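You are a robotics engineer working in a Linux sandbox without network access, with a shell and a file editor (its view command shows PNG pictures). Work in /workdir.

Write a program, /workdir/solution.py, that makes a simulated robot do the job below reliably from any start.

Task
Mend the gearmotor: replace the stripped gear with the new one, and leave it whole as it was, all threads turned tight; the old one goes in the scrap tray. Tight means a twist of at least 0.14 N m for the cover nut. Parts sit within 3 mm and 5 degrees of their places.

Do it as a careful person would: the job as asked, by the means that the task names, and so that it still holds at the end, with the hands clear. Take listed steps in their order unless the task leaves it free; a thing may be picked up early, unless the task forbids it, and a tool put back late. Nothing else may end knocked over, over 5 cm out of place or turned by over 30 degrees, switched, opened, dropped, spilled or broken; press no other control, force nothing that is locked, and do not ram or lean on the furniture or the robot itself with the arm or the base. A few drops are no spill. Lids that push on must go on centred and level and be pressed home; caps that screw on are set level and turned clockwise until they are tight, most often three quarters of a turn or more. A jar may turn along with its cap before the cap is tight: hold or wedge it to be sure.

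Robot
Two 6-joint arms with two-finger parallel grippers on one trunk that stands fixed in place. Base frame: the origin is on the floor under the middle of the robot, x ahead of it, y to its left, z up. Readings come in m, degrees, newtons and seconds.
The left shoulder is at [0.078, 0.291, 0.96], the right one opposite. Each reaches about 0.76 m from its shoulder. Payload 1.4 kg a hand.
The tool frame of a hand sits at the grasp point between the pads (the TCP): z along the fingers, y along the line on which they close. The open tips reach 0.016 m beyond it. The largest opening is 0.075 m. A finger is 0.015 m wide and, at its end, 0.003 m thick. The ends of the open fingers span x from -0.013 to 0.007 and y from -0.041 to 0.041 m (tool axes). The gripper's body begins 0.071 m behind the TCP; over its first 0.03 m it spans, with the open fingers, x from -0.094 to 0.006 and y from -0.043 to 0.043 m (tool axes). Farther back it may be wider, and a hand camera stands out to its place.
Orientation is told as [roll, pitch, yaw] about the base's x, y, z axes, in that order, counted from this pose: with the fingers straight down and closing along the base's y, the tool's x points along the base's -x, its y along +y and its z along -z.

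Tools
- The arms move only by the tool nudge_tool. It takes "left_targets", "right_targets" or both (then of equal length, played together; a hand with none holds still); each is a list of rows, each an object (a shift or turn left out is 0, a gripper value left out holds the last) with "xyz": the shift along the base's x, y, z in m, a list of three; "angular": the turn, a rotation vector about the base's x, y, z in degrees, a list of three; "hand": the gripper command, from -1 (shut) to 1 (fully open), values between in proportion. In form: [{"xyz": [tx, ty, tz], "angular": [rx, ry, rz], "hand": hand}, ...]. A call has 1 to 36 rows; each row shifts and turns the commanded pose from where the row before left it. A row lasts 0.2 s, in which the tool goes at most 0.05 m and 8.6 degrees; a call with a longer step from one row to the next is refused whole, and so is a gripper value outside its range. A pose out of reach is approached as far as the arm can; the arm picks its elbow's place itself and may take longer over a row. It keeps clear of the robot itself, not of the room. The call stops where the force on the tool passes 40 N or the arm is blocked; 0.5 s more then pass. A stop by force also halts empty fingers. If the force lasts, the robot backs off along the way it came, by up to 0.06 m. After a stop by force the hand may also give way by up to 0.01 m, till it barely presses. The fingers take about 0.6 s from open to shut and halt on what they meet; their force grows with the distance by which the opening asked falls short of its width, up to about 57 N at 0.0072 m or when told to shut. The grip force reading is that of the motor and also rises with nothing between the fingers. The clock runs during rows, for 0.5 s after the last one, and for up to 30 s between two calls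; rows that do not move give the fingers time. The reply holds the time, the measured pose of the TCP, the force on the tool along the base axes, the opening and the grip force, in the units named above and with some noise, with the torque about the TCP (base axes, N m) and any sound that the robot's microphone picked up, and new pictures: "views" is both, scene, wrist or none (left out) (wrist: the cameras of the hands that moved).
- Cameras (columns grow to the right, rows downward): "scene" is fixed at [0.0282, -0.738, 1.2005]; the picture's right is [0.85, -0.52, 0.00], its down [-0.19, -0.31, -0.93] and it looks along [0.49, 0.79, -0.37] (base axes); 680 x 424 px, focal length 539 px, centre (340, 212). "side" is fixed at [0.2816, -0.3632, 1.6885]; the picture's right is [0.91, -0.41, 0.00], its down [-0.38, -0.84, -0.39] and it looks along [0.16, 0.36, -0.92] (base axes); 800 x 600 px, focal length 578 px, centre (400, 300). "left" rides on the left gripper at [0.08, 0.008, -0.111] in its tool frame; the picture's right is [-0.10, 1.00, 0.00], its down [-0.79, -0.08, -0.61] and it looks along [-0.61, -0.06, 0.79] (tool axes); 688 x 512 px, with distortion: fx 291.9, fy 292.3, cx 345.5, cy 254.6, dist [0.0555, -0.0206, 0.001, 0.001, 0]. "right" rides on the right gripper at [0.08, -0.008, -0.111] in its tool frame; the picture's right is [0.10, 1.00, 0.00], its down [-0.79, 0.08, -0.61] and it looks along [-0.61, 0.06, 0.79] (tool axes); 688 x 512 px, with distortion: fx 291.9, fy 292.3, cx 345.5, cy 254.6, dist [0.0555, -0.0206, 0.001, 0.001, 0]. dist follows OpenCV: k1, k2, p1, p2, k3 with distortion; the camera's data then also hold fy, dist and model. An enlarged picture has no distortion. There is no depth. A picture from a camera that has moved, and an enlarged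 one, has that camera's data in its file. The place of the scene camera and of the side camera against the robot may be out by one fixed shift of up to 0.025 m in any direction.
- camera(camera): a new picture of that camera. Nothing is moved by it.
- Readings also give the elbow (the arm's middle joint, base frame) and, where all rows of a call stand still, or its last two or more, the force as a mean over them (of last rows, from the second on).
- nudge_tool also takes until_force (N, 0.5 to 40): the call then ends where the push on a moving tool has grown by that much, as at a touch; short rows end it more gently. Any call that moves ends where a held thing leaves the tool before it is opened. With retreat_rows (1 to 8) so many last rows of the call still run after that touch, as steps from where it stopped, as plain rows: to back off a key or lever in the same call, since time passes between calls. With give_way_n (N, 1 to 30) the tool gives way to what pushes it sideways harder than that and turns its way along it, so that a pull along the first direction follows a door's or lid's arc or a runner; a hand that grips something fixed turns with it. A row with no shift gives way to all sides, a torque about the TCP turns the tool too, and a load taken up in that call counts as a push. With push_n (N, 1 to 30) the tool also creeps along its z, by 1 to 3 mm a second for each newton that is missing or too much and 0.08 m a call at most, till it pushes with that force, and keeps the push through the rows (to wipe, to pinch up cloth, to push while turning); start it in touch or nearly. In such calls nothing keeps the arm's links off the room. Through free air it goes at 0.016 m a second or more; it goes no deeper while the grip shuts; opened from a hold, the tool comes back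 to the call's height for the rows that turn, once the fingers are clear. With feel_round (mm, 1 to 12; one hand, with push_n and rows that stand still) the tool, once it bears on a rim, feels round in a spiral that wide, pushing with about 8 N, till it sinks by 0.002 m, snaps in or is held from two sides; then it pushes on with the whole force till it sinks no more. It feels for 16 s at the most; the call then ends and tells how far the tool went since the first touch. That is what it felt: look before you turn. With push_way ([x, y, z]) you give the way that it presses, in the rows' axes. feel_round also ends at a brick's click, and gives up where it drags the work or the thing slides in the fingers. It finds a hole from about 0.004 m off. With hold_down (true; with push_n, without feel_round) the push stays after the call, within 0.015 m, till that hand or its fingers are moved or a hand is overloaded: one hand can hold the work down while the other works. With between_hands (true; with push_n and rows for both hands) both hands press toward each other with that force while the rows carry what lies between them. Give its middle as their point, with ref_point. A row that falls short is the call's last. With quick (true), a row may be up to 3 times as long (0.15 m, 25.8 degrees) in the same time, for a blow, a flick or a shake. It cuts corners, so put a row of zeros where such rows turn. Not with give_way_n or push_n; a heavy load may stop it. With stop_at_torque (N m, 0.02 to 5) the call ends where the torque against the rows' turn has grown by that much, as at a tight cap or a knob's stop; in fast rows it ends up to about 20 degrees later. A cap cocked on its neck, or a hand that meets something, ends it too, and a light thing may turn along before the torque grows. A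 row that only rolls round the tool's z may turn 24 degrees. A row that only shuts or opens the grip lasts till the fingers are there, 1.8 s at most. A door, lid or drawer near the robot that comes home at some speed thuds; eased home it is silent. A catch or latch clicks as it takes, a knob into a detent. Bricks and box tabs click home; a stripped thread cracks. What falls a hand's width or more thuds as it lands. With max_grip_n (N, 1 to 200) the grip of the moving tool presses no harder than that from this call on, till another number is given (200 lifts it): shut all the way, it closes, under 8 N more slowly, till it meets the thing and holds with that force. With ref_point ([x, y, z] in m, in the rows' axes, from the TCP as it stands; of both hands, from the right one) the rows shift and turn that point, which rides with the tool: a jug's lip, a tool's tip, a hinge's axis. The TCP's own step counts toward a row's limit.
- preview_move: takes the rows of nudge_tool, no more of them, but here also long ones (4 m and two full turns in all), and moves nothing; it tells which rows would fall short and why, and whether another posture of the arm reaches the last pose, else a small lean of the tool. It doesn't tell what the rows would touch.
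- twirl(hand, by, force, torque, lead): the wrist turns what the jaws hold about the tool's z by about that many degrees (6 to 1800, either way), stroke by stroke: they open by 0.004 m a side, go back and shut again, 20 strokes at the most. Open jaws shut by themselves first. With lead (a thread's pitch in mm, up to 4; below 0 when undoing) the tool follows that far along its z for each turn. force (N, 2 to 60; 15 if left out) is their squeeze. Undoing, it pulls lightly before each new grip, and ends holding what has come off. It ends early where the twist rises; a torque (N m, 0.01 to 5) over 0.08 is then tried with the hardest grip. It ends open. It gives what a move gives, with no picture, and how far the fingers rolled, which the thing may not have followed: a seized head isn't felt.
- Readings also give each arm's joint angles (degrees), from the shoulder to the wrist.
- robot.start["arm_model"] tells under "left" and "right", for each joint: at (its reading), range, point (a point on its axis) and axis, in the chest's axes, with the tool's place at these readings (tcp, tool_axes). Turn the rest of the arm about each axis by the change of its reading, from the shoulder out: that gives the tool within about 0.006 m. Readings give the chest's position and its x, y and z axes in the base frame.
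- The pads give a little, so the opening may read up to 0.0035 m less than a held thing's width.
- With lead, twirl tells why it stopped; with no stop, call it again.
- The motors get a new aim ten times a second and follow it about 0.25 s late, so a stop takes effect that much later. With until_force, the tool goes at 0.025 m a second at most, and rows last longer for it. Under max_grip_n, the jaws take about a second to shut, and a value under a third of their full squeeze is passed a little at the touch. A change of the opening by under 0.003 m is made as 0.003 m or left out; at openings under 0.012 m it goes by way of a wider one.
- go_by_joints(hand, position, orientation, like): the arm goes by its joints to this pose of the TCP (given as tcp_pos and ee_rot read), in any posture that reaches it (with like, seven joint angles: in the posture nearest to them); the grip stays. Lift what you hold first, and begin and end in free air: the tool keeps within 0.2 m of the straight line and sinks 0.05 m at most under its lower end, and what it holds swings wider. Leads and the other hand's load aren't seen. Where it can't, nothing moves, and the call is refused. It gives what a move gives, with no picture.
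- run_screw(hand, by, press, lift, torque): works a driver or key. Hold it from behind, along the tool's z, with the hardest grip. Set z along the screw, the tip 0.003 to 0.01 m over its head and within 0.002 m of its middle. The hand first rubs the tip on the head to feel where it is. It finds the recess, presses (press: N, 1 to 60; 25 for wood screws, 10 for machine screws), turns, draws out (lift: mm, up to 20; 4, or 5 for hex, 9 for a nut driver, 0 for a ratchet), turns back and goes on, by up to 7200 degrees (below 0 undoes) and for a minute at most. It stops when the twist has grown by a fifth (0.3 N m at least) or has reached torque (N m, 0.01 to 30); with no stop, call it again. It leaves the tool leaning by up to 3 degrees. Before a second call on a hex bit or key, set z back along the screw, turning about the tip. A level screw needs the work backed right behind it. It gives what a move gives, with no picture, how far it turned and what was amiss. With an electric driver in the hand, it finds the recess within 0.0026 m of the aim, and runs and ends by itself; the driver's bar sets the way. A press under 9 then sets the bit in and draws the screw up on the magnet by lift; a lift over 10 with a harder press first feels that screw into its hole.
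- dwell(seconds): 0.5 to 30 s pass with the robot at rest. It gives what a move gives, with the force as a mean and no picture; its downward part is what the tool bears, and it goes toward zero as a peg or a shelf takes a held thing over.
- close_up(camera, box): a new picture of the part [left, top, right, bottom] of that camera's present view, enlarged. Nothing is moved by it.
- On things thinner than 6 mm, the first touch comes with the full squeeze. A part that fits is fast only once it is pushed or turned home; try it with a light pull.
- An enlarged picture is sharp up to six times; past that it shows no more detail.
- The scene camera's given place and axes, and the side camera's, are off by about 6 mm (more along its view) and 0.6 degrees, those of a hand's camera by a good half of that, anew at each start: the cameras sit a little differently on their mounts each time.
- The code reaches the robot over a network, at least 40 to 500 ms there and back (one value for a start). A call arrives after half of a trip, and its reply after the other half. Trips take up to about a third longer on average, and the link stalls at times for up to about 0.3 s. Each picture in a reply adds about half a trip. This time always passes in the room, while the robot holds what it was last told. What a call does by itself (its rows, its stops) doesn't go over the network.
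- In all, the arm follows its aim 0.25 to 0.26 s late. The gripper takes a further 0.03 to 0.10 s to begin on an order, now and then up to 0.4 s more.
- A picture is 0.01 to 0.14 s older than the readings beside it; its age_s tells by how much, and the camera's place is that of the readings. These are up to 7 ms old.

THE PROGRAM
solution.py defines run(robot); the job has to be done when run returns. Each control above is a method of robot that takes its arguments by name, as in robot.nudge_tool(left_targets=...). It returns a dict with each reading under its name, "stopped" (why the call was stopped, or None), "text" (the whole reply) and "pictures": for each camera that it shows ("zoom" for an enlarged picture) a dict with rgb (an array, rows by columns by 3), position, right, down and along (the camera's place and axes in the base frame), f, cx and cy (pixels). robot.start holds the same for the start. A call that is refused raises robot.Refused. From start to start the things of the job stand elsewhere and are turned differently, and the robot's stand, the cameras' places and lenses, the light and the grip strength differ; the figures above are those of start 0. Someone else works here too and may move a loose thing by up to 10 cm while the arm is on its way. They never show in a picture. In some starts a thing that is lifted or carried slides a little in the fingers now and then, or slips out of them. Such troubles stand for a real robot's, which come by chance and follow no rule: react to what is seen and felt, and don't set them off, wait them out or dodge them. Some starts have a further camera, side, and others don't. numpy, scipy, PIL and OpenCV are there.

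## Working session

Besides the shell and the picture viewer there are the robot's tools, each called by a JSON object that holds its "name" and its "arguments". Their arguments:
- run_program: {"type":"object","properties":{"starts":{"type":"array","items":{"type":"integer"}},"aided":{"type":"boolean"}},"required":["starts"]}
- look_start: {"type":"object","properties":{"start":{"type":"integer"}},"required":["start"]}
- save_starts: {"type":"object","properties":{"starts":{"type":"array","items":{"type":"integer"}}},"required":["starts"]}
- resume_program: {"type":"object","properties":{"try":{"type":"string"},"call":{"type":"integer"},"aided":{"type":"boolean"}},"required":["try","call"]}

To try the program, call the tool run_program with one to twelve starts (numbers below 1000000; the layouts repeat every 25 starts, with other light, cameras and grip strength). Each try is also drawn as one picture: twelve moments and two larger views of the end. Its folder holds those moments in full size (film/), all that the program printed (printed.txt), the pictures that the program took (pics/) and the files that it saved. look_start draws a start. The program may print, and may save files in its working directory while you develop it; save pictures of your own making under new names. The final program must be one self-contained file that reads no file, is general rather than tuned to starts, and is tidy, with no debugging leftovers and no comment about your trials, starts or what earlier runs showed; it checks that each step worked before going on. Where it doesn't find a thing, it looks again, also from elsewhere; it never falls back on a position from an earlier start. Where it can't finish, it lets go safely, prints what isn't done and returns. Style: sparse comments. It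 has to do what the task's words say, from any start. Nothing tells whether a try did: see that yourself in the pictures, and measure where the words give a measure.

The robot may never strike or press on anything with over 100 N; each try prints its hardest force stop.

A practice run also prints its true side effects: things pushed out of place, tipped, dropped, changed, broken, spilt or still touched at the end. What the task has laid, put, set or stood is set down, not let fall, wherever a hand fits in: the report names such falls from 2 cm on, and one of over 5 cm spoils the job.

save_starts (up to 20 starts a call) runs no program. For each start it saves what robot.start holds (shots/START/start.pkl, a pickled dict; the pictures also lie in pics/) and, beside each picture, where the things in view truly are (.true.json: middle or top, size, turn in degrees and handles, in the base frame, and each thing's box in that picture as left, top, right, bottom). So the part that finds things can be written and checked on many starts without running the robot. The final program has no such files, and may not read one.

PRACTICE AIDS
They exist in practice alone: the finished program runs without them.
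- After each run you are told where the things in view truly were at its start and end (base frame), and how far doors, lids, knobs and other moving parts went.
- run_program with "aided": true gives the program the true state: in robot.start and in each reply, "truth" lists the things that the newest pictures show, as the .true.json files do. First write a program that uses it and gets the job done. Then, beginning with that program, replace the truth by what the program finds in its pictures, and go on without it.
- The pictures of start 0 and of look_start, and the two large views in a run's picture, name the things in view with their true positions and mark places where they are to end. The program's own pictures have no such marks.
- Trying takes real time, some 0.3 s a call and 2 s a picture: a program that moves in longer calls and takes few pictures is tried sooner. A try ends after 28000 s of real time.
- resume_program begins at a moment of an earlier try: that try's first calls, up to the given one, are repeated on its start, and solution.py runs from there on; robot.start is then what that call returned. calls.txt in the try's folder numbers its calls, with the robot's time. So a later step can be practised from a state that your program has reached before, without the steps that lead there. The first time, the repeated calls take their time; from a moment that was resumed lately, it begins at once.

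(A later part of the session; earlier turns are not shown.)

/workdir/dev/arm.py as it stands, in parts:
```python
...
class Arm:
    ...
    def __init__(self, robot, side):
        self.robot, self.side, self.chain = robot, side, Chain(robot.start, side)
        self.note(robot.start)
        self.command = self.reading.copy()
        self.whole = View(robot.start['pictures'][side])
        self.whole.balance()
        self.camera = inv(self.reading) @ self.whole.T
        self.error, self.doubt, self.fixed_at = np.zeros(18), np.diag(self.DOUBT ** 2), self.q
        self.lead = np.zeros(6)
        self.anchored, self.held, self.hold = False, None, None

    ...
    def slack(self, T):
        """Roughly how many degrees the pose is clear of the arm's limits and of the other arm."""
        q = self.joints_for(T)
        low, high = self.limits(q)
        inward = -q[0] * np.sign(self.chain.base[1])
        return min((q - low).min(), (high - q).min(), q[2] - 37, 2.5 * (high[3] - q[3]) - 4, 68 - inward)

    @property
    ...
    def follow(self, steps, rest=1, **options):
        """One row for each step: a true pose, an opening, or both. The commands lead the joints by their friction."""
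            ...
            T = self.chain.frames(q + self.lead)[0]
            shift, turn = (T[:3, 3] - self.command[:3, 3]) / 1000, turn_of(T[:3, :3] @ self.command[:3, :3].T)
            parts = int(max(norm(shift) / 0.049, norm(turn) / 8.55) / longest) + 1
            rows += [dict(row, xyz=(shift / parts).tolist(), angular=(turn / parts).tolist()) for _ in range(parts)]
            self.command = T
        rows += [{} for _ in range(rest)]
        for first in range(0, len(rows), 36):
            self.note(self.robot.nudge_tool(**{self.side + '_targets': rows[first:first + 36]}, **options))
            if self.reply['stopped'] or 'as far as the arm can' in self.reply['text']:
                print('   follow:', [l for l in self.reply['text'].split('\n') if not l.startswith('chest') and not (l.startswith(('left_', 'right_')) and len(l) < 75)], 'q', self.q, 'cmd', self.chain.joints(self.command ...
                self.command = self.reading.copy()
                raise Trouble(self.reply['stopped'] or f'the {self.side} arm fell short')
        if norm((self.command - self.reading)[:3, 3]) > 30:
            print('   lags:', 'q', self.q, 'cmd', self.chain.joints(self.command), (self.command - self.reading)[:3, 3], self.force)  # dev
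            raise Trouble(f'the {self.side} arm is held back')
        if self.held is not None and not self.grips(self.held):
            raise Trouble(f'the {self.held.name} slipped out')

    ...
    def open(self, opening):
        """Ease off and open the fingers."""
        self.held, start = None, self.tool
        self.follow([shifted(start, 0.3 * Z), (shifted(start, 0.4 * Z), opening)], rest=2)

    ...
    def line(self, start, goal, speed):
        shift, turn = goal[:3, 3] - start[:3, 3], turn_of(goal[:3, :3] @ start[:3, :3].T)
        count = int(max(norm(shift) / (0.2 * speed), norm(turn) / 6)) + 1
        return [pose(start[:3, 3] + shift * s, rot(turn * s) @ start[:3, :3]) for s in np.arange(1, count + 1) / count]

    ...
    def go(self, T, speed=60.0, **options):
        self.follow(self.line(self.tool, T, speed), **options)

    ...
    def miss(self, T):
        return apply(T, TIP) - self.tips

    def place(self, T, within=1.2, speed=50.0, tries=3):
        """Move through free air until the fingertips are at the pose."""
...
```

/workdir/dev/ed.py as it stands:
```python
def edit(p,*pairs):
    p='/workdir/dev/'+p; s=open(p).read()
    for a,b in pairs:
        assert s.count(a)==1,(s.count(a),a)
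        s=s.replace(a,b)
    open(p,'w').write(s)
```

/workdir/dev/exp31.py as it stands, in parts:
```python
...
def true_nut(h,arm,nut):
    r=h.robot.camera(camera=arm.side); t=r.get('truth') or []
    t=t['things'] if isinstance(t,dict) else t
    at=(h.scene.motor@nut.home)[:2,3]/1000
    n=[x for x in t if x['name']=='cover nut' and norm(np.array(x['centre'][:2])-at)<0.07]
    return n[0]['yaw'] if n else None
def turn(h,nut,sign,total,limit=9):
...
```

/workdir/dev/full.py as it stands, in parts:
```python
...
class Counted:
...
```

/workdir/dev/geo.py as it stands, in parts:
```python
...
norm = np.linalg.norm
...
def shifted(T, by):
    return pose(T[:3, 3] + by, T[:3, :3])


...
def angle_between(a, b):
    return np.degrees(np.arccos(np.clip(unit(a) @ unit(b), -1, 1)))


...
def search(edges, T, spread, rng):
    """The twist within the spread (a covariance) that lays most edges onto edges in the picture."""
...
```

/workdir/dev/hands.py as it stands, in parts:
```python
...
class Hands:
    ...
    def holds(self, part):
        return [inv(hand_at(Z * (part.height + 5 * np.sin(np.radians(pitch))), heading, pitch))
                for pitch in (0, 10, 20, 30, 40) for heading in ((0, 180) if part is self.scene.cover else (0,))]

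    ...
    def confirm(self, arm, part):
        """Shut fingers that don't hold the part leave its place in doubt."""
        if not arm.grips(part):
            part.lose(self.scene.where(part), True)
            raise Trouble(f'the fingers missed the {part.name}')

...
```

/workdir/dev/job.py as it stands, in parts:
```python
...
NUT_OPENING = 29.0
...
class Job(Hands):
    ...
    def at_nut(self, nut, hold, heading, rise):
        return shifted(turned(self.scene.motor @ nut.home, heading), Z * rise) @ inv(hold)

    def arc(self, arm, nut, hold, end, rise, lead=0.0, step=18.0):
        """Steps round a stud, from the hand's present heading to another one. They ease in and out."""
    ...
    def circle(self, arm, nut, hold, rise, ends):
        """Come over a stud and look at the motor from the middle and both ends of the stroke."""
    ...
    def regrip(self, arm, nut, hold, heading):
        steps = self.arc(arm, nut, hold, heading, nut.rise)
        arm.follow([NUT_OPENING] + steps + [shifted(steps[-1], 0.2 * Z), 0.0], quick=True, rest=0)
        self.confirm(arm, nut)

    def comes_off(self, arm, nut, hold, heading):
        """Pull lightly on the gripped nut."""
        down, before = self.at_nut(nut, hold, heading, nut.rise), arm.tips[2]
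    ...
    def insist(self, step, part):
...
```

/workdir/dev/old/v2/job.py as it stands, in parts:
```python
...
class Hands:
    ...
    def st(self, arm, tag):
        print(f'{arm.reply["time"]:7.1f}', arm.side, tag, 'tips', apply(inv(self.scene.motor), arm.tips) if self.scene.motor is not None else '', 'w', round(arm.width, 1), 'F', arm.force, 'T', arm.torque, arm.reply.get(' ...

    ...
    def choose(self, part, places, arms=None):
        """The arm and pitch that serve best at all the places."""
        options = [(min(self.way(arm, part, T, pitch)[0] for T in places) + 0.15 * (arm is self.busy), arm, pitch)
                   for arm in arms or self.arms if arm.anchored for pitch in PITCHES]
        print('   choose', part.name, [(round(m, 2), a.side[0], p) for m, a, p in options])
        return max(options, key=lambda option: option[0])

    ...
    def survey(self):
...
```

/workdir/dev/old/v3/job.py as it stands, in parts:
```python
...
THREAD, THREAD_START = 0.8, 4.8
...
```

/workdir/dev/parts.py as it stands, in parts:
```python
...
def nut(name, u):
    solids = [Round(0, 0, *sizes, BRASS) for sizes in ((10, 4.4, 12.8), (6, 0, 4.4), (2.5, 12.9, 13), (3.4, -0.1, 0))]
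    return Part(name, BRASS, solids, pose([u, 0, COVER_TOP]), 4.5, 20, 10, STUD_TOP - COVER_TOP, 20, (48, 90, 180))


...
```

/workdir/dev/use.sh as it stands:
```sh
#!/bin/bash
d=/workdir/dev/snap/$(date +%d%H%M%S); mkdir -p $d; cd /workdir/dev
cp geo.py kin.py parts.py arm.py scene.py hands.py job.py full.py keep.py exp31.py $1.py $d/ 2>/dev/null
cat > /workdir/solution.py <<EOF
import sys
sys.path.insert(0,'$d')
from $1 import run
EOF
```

```bash
cd /workdir; cat > dev/creep.py <<'EOF'
import sys,re,numpy as np
for d in sys.argv[1:]:
    print(d); line=''; p=0
    for l in open(d+'/printed.txt'):
        m=re.search(r'stroke (\w+) (\d+) (\S+) (\S+)',l)
        if m: p=int(m[2]); line+=f'\n  {m[1][0]}{p} {int(m[4])-int(m[3])}:'
        m=re.search(r' rise (\S+) (?:True |False )?\[(.*?)\]',l)
        if m: z=float(m[2].split()[2]); line+=f' {z-103.5-5*np.sin(np.radians(p))-float(m[1]):.1f}'
    print('\n'.join(x for x in line.split('\n') if x and not x.endswith(':')))
EOF
python dev/creep.py runs/046_start2{50,53,54,61,64,65,67} runs/037_start2{00,03,14,15}; sed -n '440,451p' runs/046_start258/printed.txt | cut -c1-420; sed -n '283,287p' runs/046_start258/printed.txt | cut -c1-200; grep -h "follow:" runs/0[34]*/printed.txt | grep -v "left the tool" | sed 's/time: [0-9.]*//' | cut -c1-330 | awk '{k=substr($0,1,70)} !(k in s) || s[k]<2 {s[k]++; print}' | head -20
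```

```text
runs/046_start250
  l10 220: -1.1 0.8 1.3 1.3 -0.6 0.7 1.3 1.9 3.1 3.3
  r30 145: -1.6 1.2 1.7 0.7 1.3 0.2 0.0 -1.0 -0.5 0.7 -0.7 -0.8 -0.9 -2.4 -1.6
  l10 225: 1.4 2.7 2.7 2.3 0.3 1.6 1.9 0.2 1.2 0.5
  r30 145: -5.0 -3.8 -4.8 -4.2 -3.3 -4.1 -3.8 -3.1 0.4 -0.7 -2.7 -3.8 -2.2 -2.3 -1.1
runs/046_start253
  l10 220: 0.8 0.5 1.3 -0.6 0.3 -1.0 -0.7 -1.2 -1.0 -2.3
  l30 135: 1.5 0.9 1.2 1.0 0.6 0.6 0.2 0.6 -0.3 -0.3 0.3 -0.3 -0.4 -0.0 -0.5 -0.8 -0.7
  l10 220: -1.3 -0.7 -0.1 0.4 0.4 0.3 -0.4 -0.9 -0.1 -0.2
  l30 130: -0.2 1.2 0.8 0.2 0.4 1.2 -0.3 -0.0 0.1 0.5 0.1 -0.8 0.3 -1.2 -2.0 -2.4
runs/046_start254
  l0 230: -0.5 -1.1 -1.5 -2.4 -1.3 -1.9 -1.7 -2.6 -1.9 -1.4
  r10 225: 1.2 -0.2 0.8 0.1 -0.3 0.2 -0.9 0.1 -2.2 -1.5
  l0 230: -0.1 -0.8 -0.1 -0.4 0.3 0.3 -0.0 1.0 -0.5
  r10 225: -1.7 0.0 -1.4 -1.3 -1.1 -2.0 -2.8 -2.8 -3.5 -3.0
runs/046_start261
  l0 230: -1.2 -1.5 -2.5 -1.2 -1.6 -1.7 -1.9 -2.1 -2.4 -1.9
  l20 160: 0.7 0.8 1.4 2.7 0.9 1.4 1.3 1.2 1.8 0.4 2.3 1.7 0.3 1.2
  l10 220: 1.4 1.6 2.9 2.0 1.4 2.4 2.6 2.5 2.7 2.5
  l20 155: 1.2 0.8 1.0 1.9 1.7 2.5 1.2 2.3 2.0 1.8 1.8 2.0 2.5 4.4
runs/046_start264
  l10 220: -0.3 0.2 0.7 0.5 0.3 -0.2 -0.3 0.1 -0.6 -0.4
  l30 140: -0.6 2.7 1.9 3.1 2.4 3.2
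  l30 140: 0.6
  l30 140: -0.2 5.5
  l30 140: 0.2 5.9 5.6 4.5 6.0 4.5 2.9 3.9 4.2
  l10 210: 2.0 2.1 1.6 2.3 1.5 0.7 2.5 1.5 2.1 1.1
  l30 140: 2.6 3.6 1.6 2.0 3.0 3.5 2.3 4.1 3.1 1.5 3.2 3.5 2.8 3.1 3.2
runs/046_start265
  l10 220: 0.5 -0.9 -0.3 -1.7 -0.8 -1.7 -0.8 -0.9 -2.0 -1.0
  l40 130: 0.9 2.6 3.2 3.3 3.1 4.1 4.1
  l40 130: -0.2 2.3 2.6
  l40 130: 1.9 3.4
  l40 130: 3.0
  l40 130: 2.2
  l40 130: 0.8 3.9 2.2
  l10 220: 3.4 3.6 3.4 3.4 3.2 3.3 5.2 4.3 4.2 4.8
  l40 130: 1.3 1.6 2.0 0.8 1.2 1.0 0.7 -0.3 0.5 -0.1 0.0 0.4 0.5 -0.5 0.2 -0.8 1.6
runs/046_start267
  r10 195: -0.9 -0.9 0.7 0.7 -0.1 -0.8 0.6 0.8 -0.0 -0.2 0.0 0.1
  r0 235: -0.1 -0.3 -1.1 -0.6 -1.2 -1.7 -0.6 -1.2 -2.0 -2.0
  r10 185: 3.0 2.0 3.8 2.1 1.5 2.4 2.1 1.5 1.7 1.4 3.5 2.9
  r0 235: -0.0 0.0 0.3 -0.9 -0.8 -0.3 -2.5 -1.1 -1.8
runs/037_start200
  l10 220: -1.0 0.8 0.6 -0.5 -0.5 -1.0 -0.2 -0.6 -0.3 -0.2
  r30 145: 1.1 0.5 0.5 -0.4 -0.7 0.0 -0.1 0.6 0.3 1.0 1.8 1.3 0.8 0.4 1.1
  l10 220: 0.9 0.8 0.9 1.9 2.3 1.5 2.4 -0.1 1.8 1.4
  r30 145: -0.3 -1.5 -0.9 -1.9 -0.5 1.0 0.7 0.9 -1.2 0.7 0.4 -0.2 3.7 -1.3 2.5
runs/037_start203
  l10 220: 0.9 0.9 -0.6 -0.1 -0.0 0.2 -0.9 0.3 0.5 -0.3
  l30 135: 0.2 0.4 0.3 0.8 0.1 0.2 -0.6 1.4 -0.2 -0.9 -0.2 -0.1 -0.6 0.8 -0.7 -0.6 -0.3
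  l10 220: 1.4 1.5 1.1 1.7 1.2 0.5 -0.3 -0.3 0.4 0.3
  l30 130: 1.3 1.9 1.9 1.6 1.5 1.9 1.3 1.9 2.0 1.9 2.9 2.4 1.4 1.7 1.8 1.7 2.0
runs/037_start214
  l10 225: 0.2 -0.5 -0.8 -1.1 -1.0 -2.3 -1.5 -2.3 -1.9 -2.2
  l30 145: -0.4 3.1 1.8 3.7 3.2 3.5 0.4 1.4 3.0 3.6 4.1 2.6 3.4 2.9 1.7
  l10 225: 1.2 0.9 1.2 0.4 1.6 0.7 -0.2 0.1 -0.8 -1.1
  l30 145: 1.1 2.7 0.6 -0.8 -0.6 0.8 -1.3 -0.1 0.4 -0.3 1.9 1.4 1.5 2.2 1.4
runs/037_start215
  l10 225: -0.0 0.5 1.1 0.8 0.6 0.2 1.2 1.4 1.6 1.6
  l40 130: -1.5 2.0 1.2 2.1 2.0 2.3 2.9 2.0 2.7 3.3 3.0 3.2 4.3 3.8 2.8 3.8 3.3
  l10 225: 0.7 1.7 1.3 1.3 1.0 2.5 0.6 1.1 2.8 1.8
  l40 130: 0.9 1.3 1.5 0.6 0.9 0.4 0.6 1.6 1.1 1.5 1.1 1.1 -0.0 0.9 0.7 1.4
  667.6 l pushed -8.6 [21.89 -0.12 80.36] w 12.1 F [-1.2 -0.1 -0.5] T [ 0.02 -0.01 -0.01] 
  669.3 l waggle -1.0 by 0: -0.7 [22.67  0.1  73.25] w 12.1 F [-0.7  0.9  3.3] T [-0.02  0.   -0.03] 
   fix left True  0.88 maha 2.8 dtool [0.66 0.45 0.13] [-0.02 -0.05  0.27] [-22.  38.  82.  65.  90. -79.]
   seat 0.7 0.0
STEP 12 call 369
== refit output gear at 673.2
   choose output gear l0:1.79 l10:1.70 l20:1.65 l30:1.84 l40:1.55 r20:1.09 r30:1.24 r40:1.38
   choose output gear l0:1.79 l10:1.94 l20:1.89 l30:1.84 l40:1.79 r20:1.82 r30:1.84 r40:1.73
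   fix left True  0.79 maha 3.5 dtool [ 0.55  1.02 -0.39] [0.02 0.03 0.26] [-51.   1. 129.  36. 113. -44.]
   sight output gear met 0.81 d [ 0.19  0.16  0.23  0.27 -0.01 -0.  ]
   colour 0.95
   follow: ['time: 682.3', "left hand out of reach, approached as far as the arm can: row 5 (row 5: the arm would meet the robot's body; short by 0.007 m and 0.0 degrees)", "left joints allow a turn about the tool's z of: [100.0, 0.0]"] q [-52.3    8.44 137.96  17.3  114.82 -43.11] cmd [-51.67  13.95 138.36  13.16 113.81 -44.51] [ -0.71   0.1  -24.96]
  362.9 l gripped [ 51.61  -0.3  102.31] w 4.7 F [-1.9  1.6  0.1] T [ 0.02 -0.01  0.01] 
  364.4 l drawn [50.76 -1.28 92.52] w 4.7 F [-0.1 -0.9 -1.1] T [ 0.   -0.01 -0.05] 
   fix left True  0.85 maha 8.7 dtool [-0.04  1.82  1.6 ] [0.04 0.02 0.66] [-45.  11. 110.  55.  86.  33.]
   bare 1.0 0 of 197
  376.1 l down 5 [  37.91 -146.43    0.89] w 4.7 F [-0.2  2.   5.2] T [-0.06  0.1  -0.04] 
   follow: ['', "left joints allow a turn about the tool's z of: [220.0, -20.0]", 'stopped in row 3 (left hand): the torque grew by the amount asked; the commanded pose is now the measured one'] q [  3.73  29.39  95.28  53.4   88.1  -96.43] cmd [ -8.16  27.91  97.63  52.34  88.08 109.17] [ 1.78  1.87 -2.71]
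   follow: ['', "left joints allow a turn about the tool's z of: [130.0, -110.0]", 'stopped in row 11 (left hand): the torque grew by the amount asked; the commanded pose is now the measured one'] q [-28.17  43.01  71.65  53.77  89.33  -7.03] cmd [-29.56  43.74  70.62  67.09  78.76 109.23] [ 7.16  1.36 -2.43]
   follow: ['', "left joints allow a turn about the tool's z of: [10.0, -230.0]", 'stopped in row 19 (left hand): the torque grew by the amount asked; the commanded pose is now the measured one'] q [ -1.49  29.    95.49  53.68  88.64 103.37] cmd [ -1.14  27.81  97.55  52.02  88.36 108.72] [ 0.8   0.49 -0.71]
   follow: ['', "left joints allow a turn about the tool's z of: [220.0, -10.0]", 'stopped in row 3 (left hand): the torque grew by the amount asked; the commanded pose is now the measured one'] q [-17.01  37.36  82.35  59.62  88.57 -96.83] cmd [-27.92  34.51  87.07  55.88  88.38 110.09] [ 3.94  0.06 -1.58]
   follow: ['', "right hand out of reach, approached as far as the arm can: row 14 (row 14: the arm would meet the robot's body; short by 0.011 m and 1.0 degrees)", "right joints allow a turn about the tool's z of: [130.0, -130.0]"] q [ 38.78 -29.45 134.49  60.75  90.32  -2.83] cmd [ 40.72 -41.91 139.72  70.47  90.56   6.72] [-5
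   follow: ['', "right hand out of reach, approached as far as the arm can: row 14 (row 14: the arm would meet the robot's body; short by 0.01 m and 1.0 degrees)", "right joints allow a turn about the tool's z of: [130.0, -130.0]"] q [ 37.94 -29.64 134.48  61.18  90.71  -3.26] cmd [ 40.84 -41.94 139.71  70.52  90.55   6.87] [-52
   follow: ['', "left joints allow a turn about the tool's z of: [180.0, -60.0]", 'stopped in row 7 (left hand): the torque grew by the amount asked; the commanded pose is now the measured one'] q [-36.54  39.32  77.58  55.25  96.95 -54.35] cmd [-38.72  39.98  76.6   65.77  80.13 113.71] [ 7.93  6.29 -1.19]
   follow: ['', "left joints allow a turn about the tool's z of: [130.0, -110.0]", 'stopped in row 10 (left hand): the torque grew by the amount asked; the commanded pose is now the measured one'] q [-8.5  45.71 67.73 57.86 90.71 -9.19] cmd [ -9.94  47.18  64.76  72.37  80.18 108.53] [8.82 4.97 0.48]
   follow: ['', "left joints allow a turn about the tool's z of: [50.0, -190.0]", 'stopped in row 13 (left hand): the torque grew by the amount asked; the commanded pose is now the measured one'] q [-24.78  55.55  49.74  63.17  61.06  63.44] cmd [-24.41  57.74  46.93  65.74  60.68  67.76] [ 2.17  2.74 -6.41]
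   follow: ['', "left joints allow a turn about the tool's z of: [10.0, -230.0]", 'stopped in row 19 (left hand): the torque grew by the amount asked; the commanded pose is now the measured one'] q [-22.28  37.86  82.76  62.92  89.43 103.87] cmd [-21.95  36.44  84.63  61.86  90.06 109.71] [1.87 2.41 2.27]
   follow: ['', "right joints allow a turn about the tool's z of: [180.0, -50.0]", 'stopped in row 7 (right hand): the torque grew by the amount asked; the commanded pose is now the measured one'] q [ 36.29  51.9   54.89  65.9   99.77 -59.44] cmd [ 34.86  52.58  54.39  73.49  81.7  110.47] [-2.61 14.84 -2.71]
   follow: ['', "left joints allow a turn about the tool's z of: [210.0, -30.0]", 'stopped in row 5 (left hand): the torque grew by the amount asked; the commanded pose is now the measured one'] q [-17.99  40.09  77.62  60.22  90.31 -81.87] cmd [-28.63  33.98  87.78  55.23  89.67 108.26] [-2.33  3.55  0.97]
   follow: ['', "right joints allow a turn about the tool's z of: [130.0, -110.0]", 'stopped in row 11 (right hand): the torque grew by the amount asked; the commanded pose is now the measured one'] q [29.9  48.29 62.34 60.78 91.37 -7.71] cmd [ 28.56  50.4   59.11  76.35  80.86 108.98] [ 0.17  6.79 -3.29]
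   follow: ['', "left joints allow a turn about the tool's z of: [140.0, -100.0]", 'stopped in row 9 (left hand): the torque grew by the amount asked; the commanded pose is now the measured one'] q [  3.66  44.34  69.87  57.18  93.88 -18.62] cmd [  2.04  45.7   67.39  71.33  81.94 108.67] [ 5.51  8.35 -0.04]
   follow: ['', "left joints allow a turn about the tool's z of: [80.0, -150.0]", 'stopped in row 12 (left hand): the torque grew by the amount asked; the commanded pose is now the measured one'] q [-21.07  52.91  54.03  65.93  84.98  31.06] cmd [-21.73  54.2   52.33  75.56  80.83  93.98] [ 6.16  1.21 -3.66]
   follow: ['', "left joints allow a turn about the tool's z of: [230.0, -10.0]", 'stopped in row 3 (left hand): the torque grew by the amount asked; the commanded pose is now the measured one'] q [ -11.83   32.3    90.64   55.53   90.46 -106.72] cmd [-22.78  30.16  93.74  52.78  89.28 109.74] [-0.31 -0.01  1.78]
   follow: ['', "right joints allow a turn about the tool's z of: [170.0, -60.0]", 'stopped in row 8 (right hand): the torque grew by the amount asked; the commanded pose is now the measured one'] q [ 37.16  48.05  60.65  58.92  99.87 -50.49] cmd [ 35.24  49.26  59.59  68.68  82.81 112.92] [ 0.82 10.11 -3.91]
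   follow: ['', "left joints allow a turn about the tool's z of: [40.0, -200.0]", 'stopped in row 16 (left hand): the torque grew by the amount asked; the commanded pose is now the measured one'] q [-17.72  30.79  94.11  59.55  90.07  71.22] cmd [-17.5   24.33 103.97  55.7   90.52 113.1 ] [ 1.34  1.13 -2.1 ]
   follow: ['', "left joints allow a turn about the tool's z of: [110.0, -130.0]", 'stopped in row 11 (left hand): the torque grew by the amount asked; the commanded pose is now the measured one'] q [-33.74  53.5   53.09  65.06  87.91  11.34] cmd [-34.55  54.43  51.75  73.07  79.46  78.97] [ 5.82 -0.7  -2.96]
   follow: ['', "left joints allow a turn about the tool's z of: [50.0, -190.0]", 'stopped in row 16 (left hand): the torque grew by the amount asked; the commanded pose is now the measured one'] q [-15.95  43.4   69.82  59.03  77.77  65.46] cmd [-16.18  44.71  68.63  66.93  79.7  108.84] [ 3.84  4.62 -4.59]
```

```bash
cd /workdir/dev; cat > /tmp/e.py <<'EOF'
import sys; sys.path.insert(0,'/workdir/dev')
from ed import edit
edit('arm.py',
('''        self.lead = np.zeros(6)
''','''        self.lead, self.barred = np.zeros(6), []
'''),
('''        """Roughly how many degrees the pose is clear of the arm's limits and of the other arm."""
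''','''        """Roughly how many degrees the pose is clear of the arm's limits, the robot and the poses it fell short of."""
'''),
('''        return min((q - low).min(), (high - q).min(), q[2] - 37, 2.5 * (high[3] - q[3]) - 4, 68 - inward)
''','''        return min((q - low).min(), (high - q).min(), q[2] - 37, 134 - q[2], 2.5 * (high[3] - q[3]) - 4, 68 - inward,
                   *(norm((q - barred)[:4]) - 8 for barred in self.barred))
'''),
('''            if self.reply['stopped'] or 'as far as the arm can' in self.reply['text']:
''','''            if 'as far as the arm can' in self.reply['text']:
                self.barred.append(q)
            if self.reply['stopped'] or 'as far as the arm can' in self.reply['text']:
'''))
edit('job.py',
('''        self.confirm(arm, nut)

    def comes_off''','''        self.confirm(arm, nut)
        arm.command[2, 3] -= 0.5 * arm.miss(steps[-1])[2]  # keeps the fingers from creeping up or down the nut

    def comes_off'''))
EOF
python /tmp/e.py; cat > exp34.py <<'EOF'
from exp31 import *
class Logged(Job):
    def shot(self,*a): pass
    def nip(self,arm,nut,hold,low,high):
        def creep(heading):
            arm.follow([self.at_nut(nut,hold,heading+left,nut.rise) for left in (2.5,0)],rest=2); return arm.torque[2]
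        for k in range(2):
            arm.open(NUT_OPENING); arm.follow(self.arc(arm,nut,hold,high,nut.rise),quick=True,rest=0)
            idle=np.mean([creep(high-step) for step in (5,10,15)]); out=[f'start {true_nut(self,arm,nut)}']
            arm.follow([0.0],rest=0)
            for heading in np.arange(high-20,max(low,high-105)-1,-5):
                t=creep(heading)-idle; s=arm.reply.get('sound'); out.append(f'{t:.2f}@{true_nut(self,arm,nut):.0f}/{arm.width:.1f}'+(f'!{s}' if s else ''))
            print('RES',nut.name,'pitch',round(angle_between(hold[2,:3],-Z)),f'idle {idle:.2f} dz {-arm.miss(self.at_nut(nut,hold,heading,nut.rise))[2]:.1f} grip',arm.reply[arm.side+'_grasp_force'],*out,flush=True)
        return [1,1]
    def best(self,part,T):
        mark,arm,hold=self.choose(part,[T])
        if self.steep and part is self.scene.nuts[0]:
            hold=[x for x in self.holds(part) if self.mark(arm,part,T,x,(0,))>0][self.steep]
        return arm,hold
def run(robot):
    s=int(re.search(r'start(\d+)',os.getcwd()).group(1))
    robot=Counted(robot); h=Logged(robot); h.steep=0
    try:
        h.survey(); sc=h.scene
        for b in sc.nuts:
            turn(h,b,1,45)
            arm,hold=h.best(b,sc.motor@b.home)
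            low,high=h.circle(arm,b,hold,25,()); arm.place(h.at_nut(b,hold,low,0)); b.rise=0.1
            for _ in range(5):
                h.regrip(arm,b,hold,low); arm.follow(h.arc(arm,b,hold,high,b.rise,THREAD),quick=True,rest=0); b.rise+=THREAD*(high-low)/360
                h.st(arm,f'rise {b.rise:.2f}')
            arm.open(NUT_OPENING); arm.go(shifted(arm.tool,25*Z))
        h.steep=(0,-1,-2)[s%3]
        for b in sc.nuts: h.insist(h.fasten,b)
        h.steep=0
        for b in sc.nuts: turn(h,b,1,60)
        print('DONE')
    except Exception: traceback.print_exc(file=__import__('sys').stdout)
    print('\n'*3+'.'*1500)
EOF
bash use.sh exp34
```

```text
(no output)
```

{"name": "run_program", "arguments": {"starts": [275,277,278,283,286,289,290,291,292,293,294,298], "aided": true}}

```text
start 275: the program ran to its end; ended at 682 s after 471 calls; force stops 0; side effects: none; picture: runs/047_start275/film.png
truly, at the start (base frame, m): new gear middle [0.375, -0.094, 0.747], turned 123.0 degrees; black gear middle [0.51, 0.111, 0.807], turned -90.0 degrees; blue gear middle [0.51, 0.085, 0.814], turned -90.0 degrees; gold gear middle [0.51, 0.058, 0.821], turned -90.0 degrees; output gear middle [0.51, 0.029, 0.839], turned -90.0 degrees; gear cover plate middle [0.51, 0.08, 0.841], turned -90.0 degrees; cover nut middle [0.51, 0.178, 0.845], turned -90.0 degrees; cover nut middle [0.51, -0.018, 0.845], turned -90.0 degrees; stripped gear middle [0.51, 0.137, 0.8], turned -90.0 degrees; scrap tray top [0.51, -0.3, 0.744], turned -90.0 degrees; scrap tray middle [0.51, -0.3, 0.757], turned -90.0 degrees
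truly, at the end (base frame, m): new gear middle [0.375, -0.094, 0.747], turned 123.0 degrees; black gear middle [0.51, 0.111, 0.807], turned -90.0 degrees; blue gear middle [0.51, 0.085, 0.814], turned -90.0 degrees; gold gear middle [0.51, 0.058, 0.821], turned -90.0 degrees; output gear middle [0.51, 0.029, 0.839], turned -90.0 degrees; gear cover plate middle [0.511, 0.079, 0.841], turned -90.0 degrees; cover nut middle [0.51, 0.178, 0.845], turned -99.0 degrees; cover nut middle [0.51, -0.018, 0.845], turned -128.0 degrees; stripped gear middle [0.51, 0.137, 0.8], turned -90.0 degrees; scrap tray top [0.51, -0.3, 0.744], turned -90.0 degrees; leaflet middle [0.736, 0.11, 0.873], turned -76.0 degrees; scrap tray middle [0.51, -0.3, 0.757], turned -90.0 degrees
ose is now the measured one'] q [32.63 37.36 84.42 25.89 92.32 -3.18] cmd [32.74 38.21 83.83 22.87 92.69 -3.3 ] [10.37  8.98  1.3 ]
Traceback (most recent call last):
  File "/workdir/dev/snap/29054530/exp34.py", line 36, in run
    for b in sc.nuts: turn(h,b,1,60)
                      ~~~~^^^^^^^^^^
  File "/workdir/dev/snap/29054530/exp31.py", line 33, in turn
    tw.append(creep(a+sign*k)-idle); out.append(f'{tw[-1]:.2f}@{true_nut(h,arm,nut)}')
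              ~~~~~^^^^^^^^^^
  File "/workdir/dev/snap/29054530/exp31.py", line 29, in creep
    arm.follow([h.at_nut(nut,hold,heading-sign*left,0) for left in (2.5,0)],rest=2); return arm.torque[2]
    ~~~~~~~~~~^^^^^^^^^^^^^^^^^^^^^^^^^^^^^^^^^^^^^^^^^^^^^^^^^^^^^^^^^^^^^^^^^^^^^
  File "/workdir/dev/snap/29054530/arm.py", line 146, in follow
    raise Trouble(self.reply['stopped'] or f'the {self.side} arm fell short')
arm.Trouble: stopped in row 4 (right hand): the held thing left the tool; the commanded pose is now the measured one



............................................................................................................................................................................................................................................................................................................................................................................................................................................................................................................................................................................................................................................................................................................................................................................................................................................................................................................................................................................................................................................................................................................................................................................................................................................................................................................................................................................................................................................................................................................................................................

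start 277: the program ran to its end; ended at 625 s after 476 calls; force stops 0; side effects: none; picture: runs/047_start277/film.png
truly, at the start (base frame, m): new gear middle [0.344, -0.148, 0.75], turned -134.0 degrees; black gear middle [0.41, 0.161, 0.807], turned -90.0 degrees; blue gear middle [0.41, 0.135, 0.814], turned -90.0 degrees; gold gear middle [0.41, 0.108, 0.821], turned -90.0 degrees; output gear middle [0.41, 0.079, 0.839], turned -90.0 degrees; gear cover plate middle [0.41, 0.13, 0.841], turned -90.0 degrees; cover nut middle [0.41, 0.228, 0.845], turned -90.0 degrees; cover nut middle [0.41, 0.032, 0.845], turned -90.0 degrees; stripped gear middle [0.41, 0.187, 0.8], turned -90.0 degrees; scrap tray top [0.41, -0.25, 0.744], turned -90.0 degrees; scrap tray middle [0.41, -0.25, 0.757], turned -90.0 degrees
truly, at the end (base frame, m): new gear middle [0.344, -0.148, 0.75], turned -134.0 degrees; black gear middle [0.41, 0.161, 0.807], turned -90.0 degrees; blue gear middle [0.41, 0.135, 0.814], turned -90.0 degrees; gold gear middle [0.41, 0.108, 0.821], turned -90.0 degrees; output gear middle [0.41, 0.079, 0.839], turned -90.0 degrees; gear cover plate middle [0.41, 0.13, 0.841], turned -90.0 degrees; cover nut middle [0.41, 0.228, 0.846], turned -60.0 degrees; cover nut middle [0.41, 0.032, 0.845], turned -92.0 degrees; stripped gear middle [0.41, 0.187, 0.8], turned -90.0 degrees; scrap tray top [0.41, -0.25, 0.744], turned -90.0 degrees; leaflet middle [0.7, 0.147, 0.873], turned -107.0 degrees; scrap tray middle [0.41, -0.25, 0.757], turned -90.0 degrees
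.88 maha 0.4 dtool [ 0.72 -0.73  0.06] [-0.1  -0.11 -0.08] [-18.  17. 107.  54.  90. 107.]
   stroke left 0 -127 103
RES first nut undo idle -0.04 start -108.0 -0.07@-107.0 -0.06@-107.0 -0.16@-106.0 -0.14@-102.0 -0.11@-97.0 -0.10@-91.0 -0.05@-86.0 -0.05@-81.0 0.00@-76.0 -0.02@-71.0 -0.01@-66.0 0.00@-60.0 end -60.0
   choose second nut l0:1.90 l10:1.65 l20:1.40 l30:1.15 l40:0.90 r0:0.20 r10:1.70 r20:1.35 r30:1.10 r40:0.85
   fix left True  0.89 maha 1.3 dtool [-0.07  0.88 -1.19] [0.22 0.09 0.16] [-38.  51.  53.  75.  89.  -1.]
   fix left True  0.86 maha 0.6 dtool [-0.33 -0.84  0.13] [-0.1  -0.02 -0.17] [ -32.   35.   80.   63.   89. -110.]
   fix left True  0.85 maha 0.2 dtool [ 0.11  0.04 -0.47] [ 0.03  0.01 -0.09] [-43.  35.  81.  63.  90. 109.]
   stroke left 0 -153 77
RES second nut undo idle -0.00 start -123.0 -0.27@-123.0 -0.18@-122.0 -0.16@-122.0 -0.08@-122.0 -0.16@-121.0 -0.29@-121.0 -0.31@-118.0 -0.25@-113.0 -0.19@-107.0 -0.18@-103.0 -0.11@-97.0 -0.13@-92.0 end -92.0
DONE



.........................................................................................................................................................................................................................................................................................................................................................................................................................................................................................................................................................................................................................................................................................................................................................................................................................................................................................................................................................................................................................................................................................................................................................................................................................................................................................................................................................................................................................................................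...................................................................................................

start 278: the program ran to its end; ended at 719 s after 561 calls; force stops 0; side effects: none; picture: runs/047_start278/film.png
truly, at the start (base frame, m): new gear middle [0.382, 0.076, 0.747], turned 103.0 degrees; black gear middle [0.51, 0.161, 0.807], turned -90.0 degrees; blue gear middle [0.51, 0.135, 0.814], turned -90.0 degrees; gold gear middle [0.51, 0.108, 0.821], turned -90.0 degrees; output gear middle [0.51, 0.079, 0.839], turned -90.0 degrees; gear cover plate middle [0.51, 0.13, 0.841], turned -90.0 degrees; cover nut middle [0.51, 0.228, 0.845], turned -90.0 degrees; cover nut middle [0.51, 0.032, 0.845], turned -90.0 degrees; stripped gear middle [0.51, 0.187, 0.8], turned -90.0 degrees; scrap tray top [0.51, -0.25, 0.744], turned -90.0 degrees; scrap tray middle [0.51, -0.25, 0.757], turned -90.0 degrees
truly, at the end (base frame, m): new gear middle [0.382, 0.076, 0.747], turned 103.0 degrees; black gear middle [0.51, 0.161, 0.807], turned -90.0 degrees; blue gear middle [0.51, 0.135, 0.814], turned -90.0 degrees; gold gear middle [0.51, 0.108, 0.821], turned -90.0 degrees; output gear middle [0.51, 0.079, 0.839], turned -90.0 degrees; gear cover plate middle [0.511, 0.129, 0.841], turned -90.0 degrees; cover nut middle [0.51, 0.228, 0.845], turned -147.0 degrees; cover nut middle [0.51, 0.032, 0.845], turned -108.0 degrees; stripped gear middle [0.51, 0.187, 0.8], turned -90.0 degrees; scrap tray top [0.51, -0.25, 0.744], turned -90.0 degrees; leaflet middle [0.799, 0.069, 0.873], turned -105.0 degrees; scrap tray middle [0.51, -0.25, 0.757], turned -90.0 degrees
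62.   77.  100. -111.]
   fix left True  0.9 maha 1.1 dtool [0.8  0.99 0.67] [ 0.21 -0.22  0.17] [-10.  46.  60.  79.  80. 112.]
   stroke left 10 -118 102
RES first nut undo idle 0.00 start -156.0 -0.22@-156.0 -0.18@-155.0 -0.14@-155.0 -0.23@-154.0 -0.39@-153.0 -0.42@-152.0 -0.49@-151.0 -0.34@-150.0 -0.28@-149.0 -0.14@-149.0 -0.21@-148.0 -0.30@-147.0 end -147.0
   choose second nut l20:0.30 l30:0.55 l40:0.50 r30:-0.20 r40:0.15
   fix left True  0.89 maha 2.0 dtool [ 0.04  1.34 -2.45] [0.22 0.18 0.21] [-30.  39.  77.  34.  90.  -3.]
   fix left True  0.78 maha 1.0 dtool [-0.7  -0.28 -0.02] [-0.08  0.21 -0.17] [-36.  59.  38.  75. 119. -74.]
   fix left True  0.9 maha 1.5 dtool [-0.65  1.13 -0.76] [0.24 0.2  0.07] [-25.  58.  41.  72.  61.  67.]
   stroke left 30 -95 40
RES second nut undo idle -0.03 start -134.0 -0.26@-134.0 -0.34@-133.0 -0.27@-132.0 -0.23@-131.0 -0.12@-130.0 -0.07@-130.0 -0.20@-130.0 -0.29@-128.0 -0.26@-124.0 -0.24@-119.0 -0.18@-114.0 -0.29@-108.0 end -108.0
DONE



.........................................................................................................................................................................................................................................................................................................................................................................................................................................................................................................................................................................................................................................................................................................................................................................................................................................................................................................................................................................................................................................................................................................................................................................................................................................................................................................................................................................................................................................................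...................................................................................................

start 283: the program ran to its end; ended at 1008 s after 671 calls; force stops 0; side effects: none; picture: runs/047_start283/film.png
truly, at the start (base frame, m): new gear middle [0.355, -0.19, 0.747], turned -11.0 degrees; black gear middle [0.41, 0.161, 0.807], turned -90.0 degrees; blue gear middle [0.41, 0.135, 0.814], turned -90.0 degrees; gold gear middle [0.41, 0.108, 0.821], turned -90.0 degrees; output gear middle [0.41, 0.079, 0.839], turned -90.0 degrees; gear cover plate middle [0.41, 0.13, 0.841], turned -90.0 degrees; cover nut middle [0.41, 0.228, 0.845], turned -90.0 degrees; cover nut middle [0.41, 0.032, 0.845], turned -90.0 degrees; stripped gear middle [0.41, 0.187, 0.8], turned -90.0 degrees; scrap tray top [0.439, -0.075, 0.744], turned -71.0 degrees; scrap tray middle [0.439, -0.075, 0.757], turned -71.0 degrees; leaflet middle [0.687, 0.143, 0.873], turned -81.0 degrees
truly, at the end (base frame, m): new gear middle [0.355, -0.19, 0.747], turned -11.0 degrees; black gear middle [0.41, 0.161, 0.807], turned -90.0 degrees; blue gear middle [0.41, 0.135, 0.814], turned -90.0 degrees; gold gear middle [0.41, 0.108, 0.821], turned -90.0 degrees; output gear middle [0.41, 0.079, 0.839], turned -90.0 degrees; gear cover plate middle [0.41, 0.13, 0.841], turned -90.0 degrees; cover nut middle [0.41, 0.228, 0.845], turned -122.0 degrees; cover nut middle [0.41, 0.032, 0.848], turned 1.0 degrees; stripped gear middle [0.41, 0.187, 0.8], turned -90.0 degrees; scrap tray top [0.439, -0.075, 0.744], turned -71.0 degrees; leaflet middle [0.687, 0.143, 0.873], turned -81.0 degrees; scrap tray middle [0.439, -0.075, 0.757], turned -71.0 degrees
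 -19.35   34.48   88.87   73.04  119.15 -110.1 ] cmd [ -3.87  32.64  91.95  68.87  62.36 109.19] [ 3.76 10.6  -3.88]
  979.5 l rise 0.04 True [-97.81   0.17 105.3 ] w 18.6 F [-1.5  0.3  0.5] T [ 0.06 -0.04 -0.11] 
   follow: ['time: 1008.2', "left joints allow a turn about the tool's z of: [110.0, -140.0]", 'stopped in row 4 (left hand): the held thing left the tool; the commanded pose is now the measured one'] q [ -9.83  11.33 124.03  23.31  85.31  13.09] cmd [ -9.58  11.96 123.83  20.25  84.17  14.37] [12.72 -3.05  0.36]
Trouble: stopped in row 4 (left hand): the held thing left the tool; the commanded pose is now the measured one.
Traceback (most recent call last):
  File "/workdir/dev/snap/29054530/exp34.py", line 34, in run
    for b in sc.nuts: h.insist(h.fasten,b)
                      ~~~~~~~~^^^^^^^^^^^^
  File "/workdir/dev/snap/29054530/job.py", line 336, in insist
    raise Lost(f'the {part.name} could not be dealt with')
arm.Lost: the first nut could not be dealt with



.........................................................................................................................................................................................................................................................................................................................................................................................................................................................................................................................................................................................................................................................................................................................................................................................................................................................................................................................................................................................................................................................................................................................................................................................................................................................................................................................................................................................................................................................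...................................................................................................

start 286: the program ran to its end; ended at 948 s after 622 calls; force stops 0; side effects: none; picture: runs/047_start286/film.png
truly, at the start (base frame, m): new gear middle [0.483, -0.089, 0.747], turned -26.0 degrees; black gear middle [0.51, 0.211, 0.807], turned -90.0 degrees; blue gear middle [0.51, 0.185, 0.814], turned -90.0 degrees; gold gear middle [0.51, 0.158, 0.821], turned -90.0 degrees; output gear middle [0.51, 0.129, 0.839], turned -90.0 degrees; gear cover plate middle [0.51, 0.18, 0.841], turned -90.0 degrees; cover nut middle [0.51, 0.278, 0.845], turned -90.0 degrees; cover nut middle [0.51, 0.082, 0.845], turned -90.0 degrees; stripped gear middle [0.51, 0.237, 0.8], turned -90.0 degrees; scrap tray top [0.51, -0.2, 0.744], turned -90.0 degrees; scrap tray middle [0.51, -0.2, 0.757], turned -90.0 degrees
truly, at the end (base frame, m): new gear middle [0.483, -0.089, 0.747], turned -26.0 degrees; black gear middle [0.51, 0.211, 0.807], turned -90.0 degrees; blue gear middle [0.51, 0.185, 0.814], turned -90.0 degrees; gold gear middle [0.51, 0.158, 0.821], turned -90.0 degrees; output gear middle [0.51, 0.129, 0.839], turned -90.0 degrees; gear cover plate middle [0.511, 0.179, 0.841], turned -90.0 degrees; cover nut middle [0.51, 0.278, 0.845], turned -138.0 degrees; cover nut middle [0.51, 0.082, 0.847], turned 45.0 degrees; stripped gear middle [0.51, 0.237, 0.8], turned -90.0 degrees; scrap tray top [0.51, -0.2, 0.744], turned -90.0 degrees; leaflet middle [0.685, 0.168, 0.873], turned -97.0 degrees; scrap tray middle [0.51, -0.2, 0.757], turned -90.0 degrees
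tool [1.18 1.11 0.7 ] [ 0.08 -0.45 -0.09] [  8.  49.  59.  81.  49. 104.]
   fix left True  0.91 maha 1.2 dtool [ 0.58 -0.66 -1.41] [-0.1  -0.06 -0.  ] [ -13.   47.   63.   78.  127. -104.]
   stroke left 40 -92 88
   follow: ['time: 947.6', "left joints allow a turn about the tool's z of: [110.0, -120.0]", 'stopped in row 3 (left hand): the held thing left the tool; the commanded pose is now the measured one'] q [ -0.71  19.17 118.41   5.38  83.64   4.31] cmd [ -0.34  19.53 118.06   2.26  82.83   4.95] [13.19  0.79  5.79]
Trouble: stopped in row 3 (left hand): the held thing left the tool; the commanded pose is now the measured one.
Traceback (most recent call last):
  File "/workdir/dev/snap/29054530/exp34.py", line 34, in run
    for b in sc.nuts: h.insist(h.fasten,b)
                      ~~~~~~~~^^^^^^^^^^^^
  File "/workdir/dev/snap/29054530/job.py", line 336, in insist
    raise Lost(f'the {part.name} could not be dealt with')
arm.Lost: the first nut could not be dealt with



.........................................................................................................................................................................................................................................................................................................................................................................................................................................................................................................................................................................................................................................................................................................................................................................................................................................................................................................................................................................................................................................................................................................................................................................................................................................................................................................................................................................................................................................................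...................................................................................................

start 289: the program ran to its end; ended at 760 s after 534 calls; force stops 0; side effects: rw nut1 is still touched; picture: runs/047_start289/film.png
truly, at the start (base frame, m): new gear middle [0.402, 0.024, 0.747], turned 26.0 degrees; black gear middle [0.51, 0.211, 0.807], turned -90.0 degrees; blue gear middle [0.51, 0.185, 0.814], turned -90.0 degrees; gold gear middle [0.51, 0.158, 0.821], turned -90.0 degrees; output gear middle [0.51, 0.129, 0.839], turned -90.0 degrees; gear cover plate middle [0.51, 0.18, 0.841], turned -90.0 degrees; cover nut middle [0.51, 0.278, 0.845], turned -90.0 degrees; cover nut middle [0.51, 0.082, 0.845], turned -90.0 degrees; stripped gear middle [0.51, 0.237, 0.8], turned -90.0 degrees; scrap tray top [0.51, -0.2, 0.744], turned -90.0 degrees; scrap tray middle [0.51, -0.2, 0.757], turned -90.0 degrees
truly, at the end (base frame, m): new gear middle [0.402, 0.024, 0.747], turned 26.0 degrees; black gear middle [0.51, 0.211, 0.807], turned -90.0 degrees; blue gear middle [0.51, 0.185, 0.814], turned -90.0 degrees; gold gear middle [0.51, 0.158, 0.821], turned -90.0 degrees; output gear middle [0.51, 0.129, 0.839], turned -90.0 degrees; gear cover plate middle [0.51, 0.18, 0.841], turned -90.0 degrees; cover nut middle [0.51, 0.278, 0.845], turned -111.0 degrees; cover nut middle [0.51, 0.082, 0.847], turned -45.0 degrees; stripped gear middle [0.51, 0.237, 0.8], turned -90.0 degrees; scrap tray top [0.51, -0.2, 0.744], turned -90.0 degrees; leaflet middle [0.712, 0.227, 0.873], turned -90.0 degrees; scrap tray middle [0.51, -0.2, 0.757], turned -90.0 degrees
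red one'] q [-13.26  49.9   63.62  73.94 130.48 -97.03] cmd [ 7.21 52.71 59.14 78.1  50.55 96.4 ] [-1.1  13.96 -2.82]
  745.2 l rise 0.61 True [-97.94   0.58 107.54] w 18.1 F [-2.8  0.6 -0.4] T [ 0.06  0.05 -0.12] 
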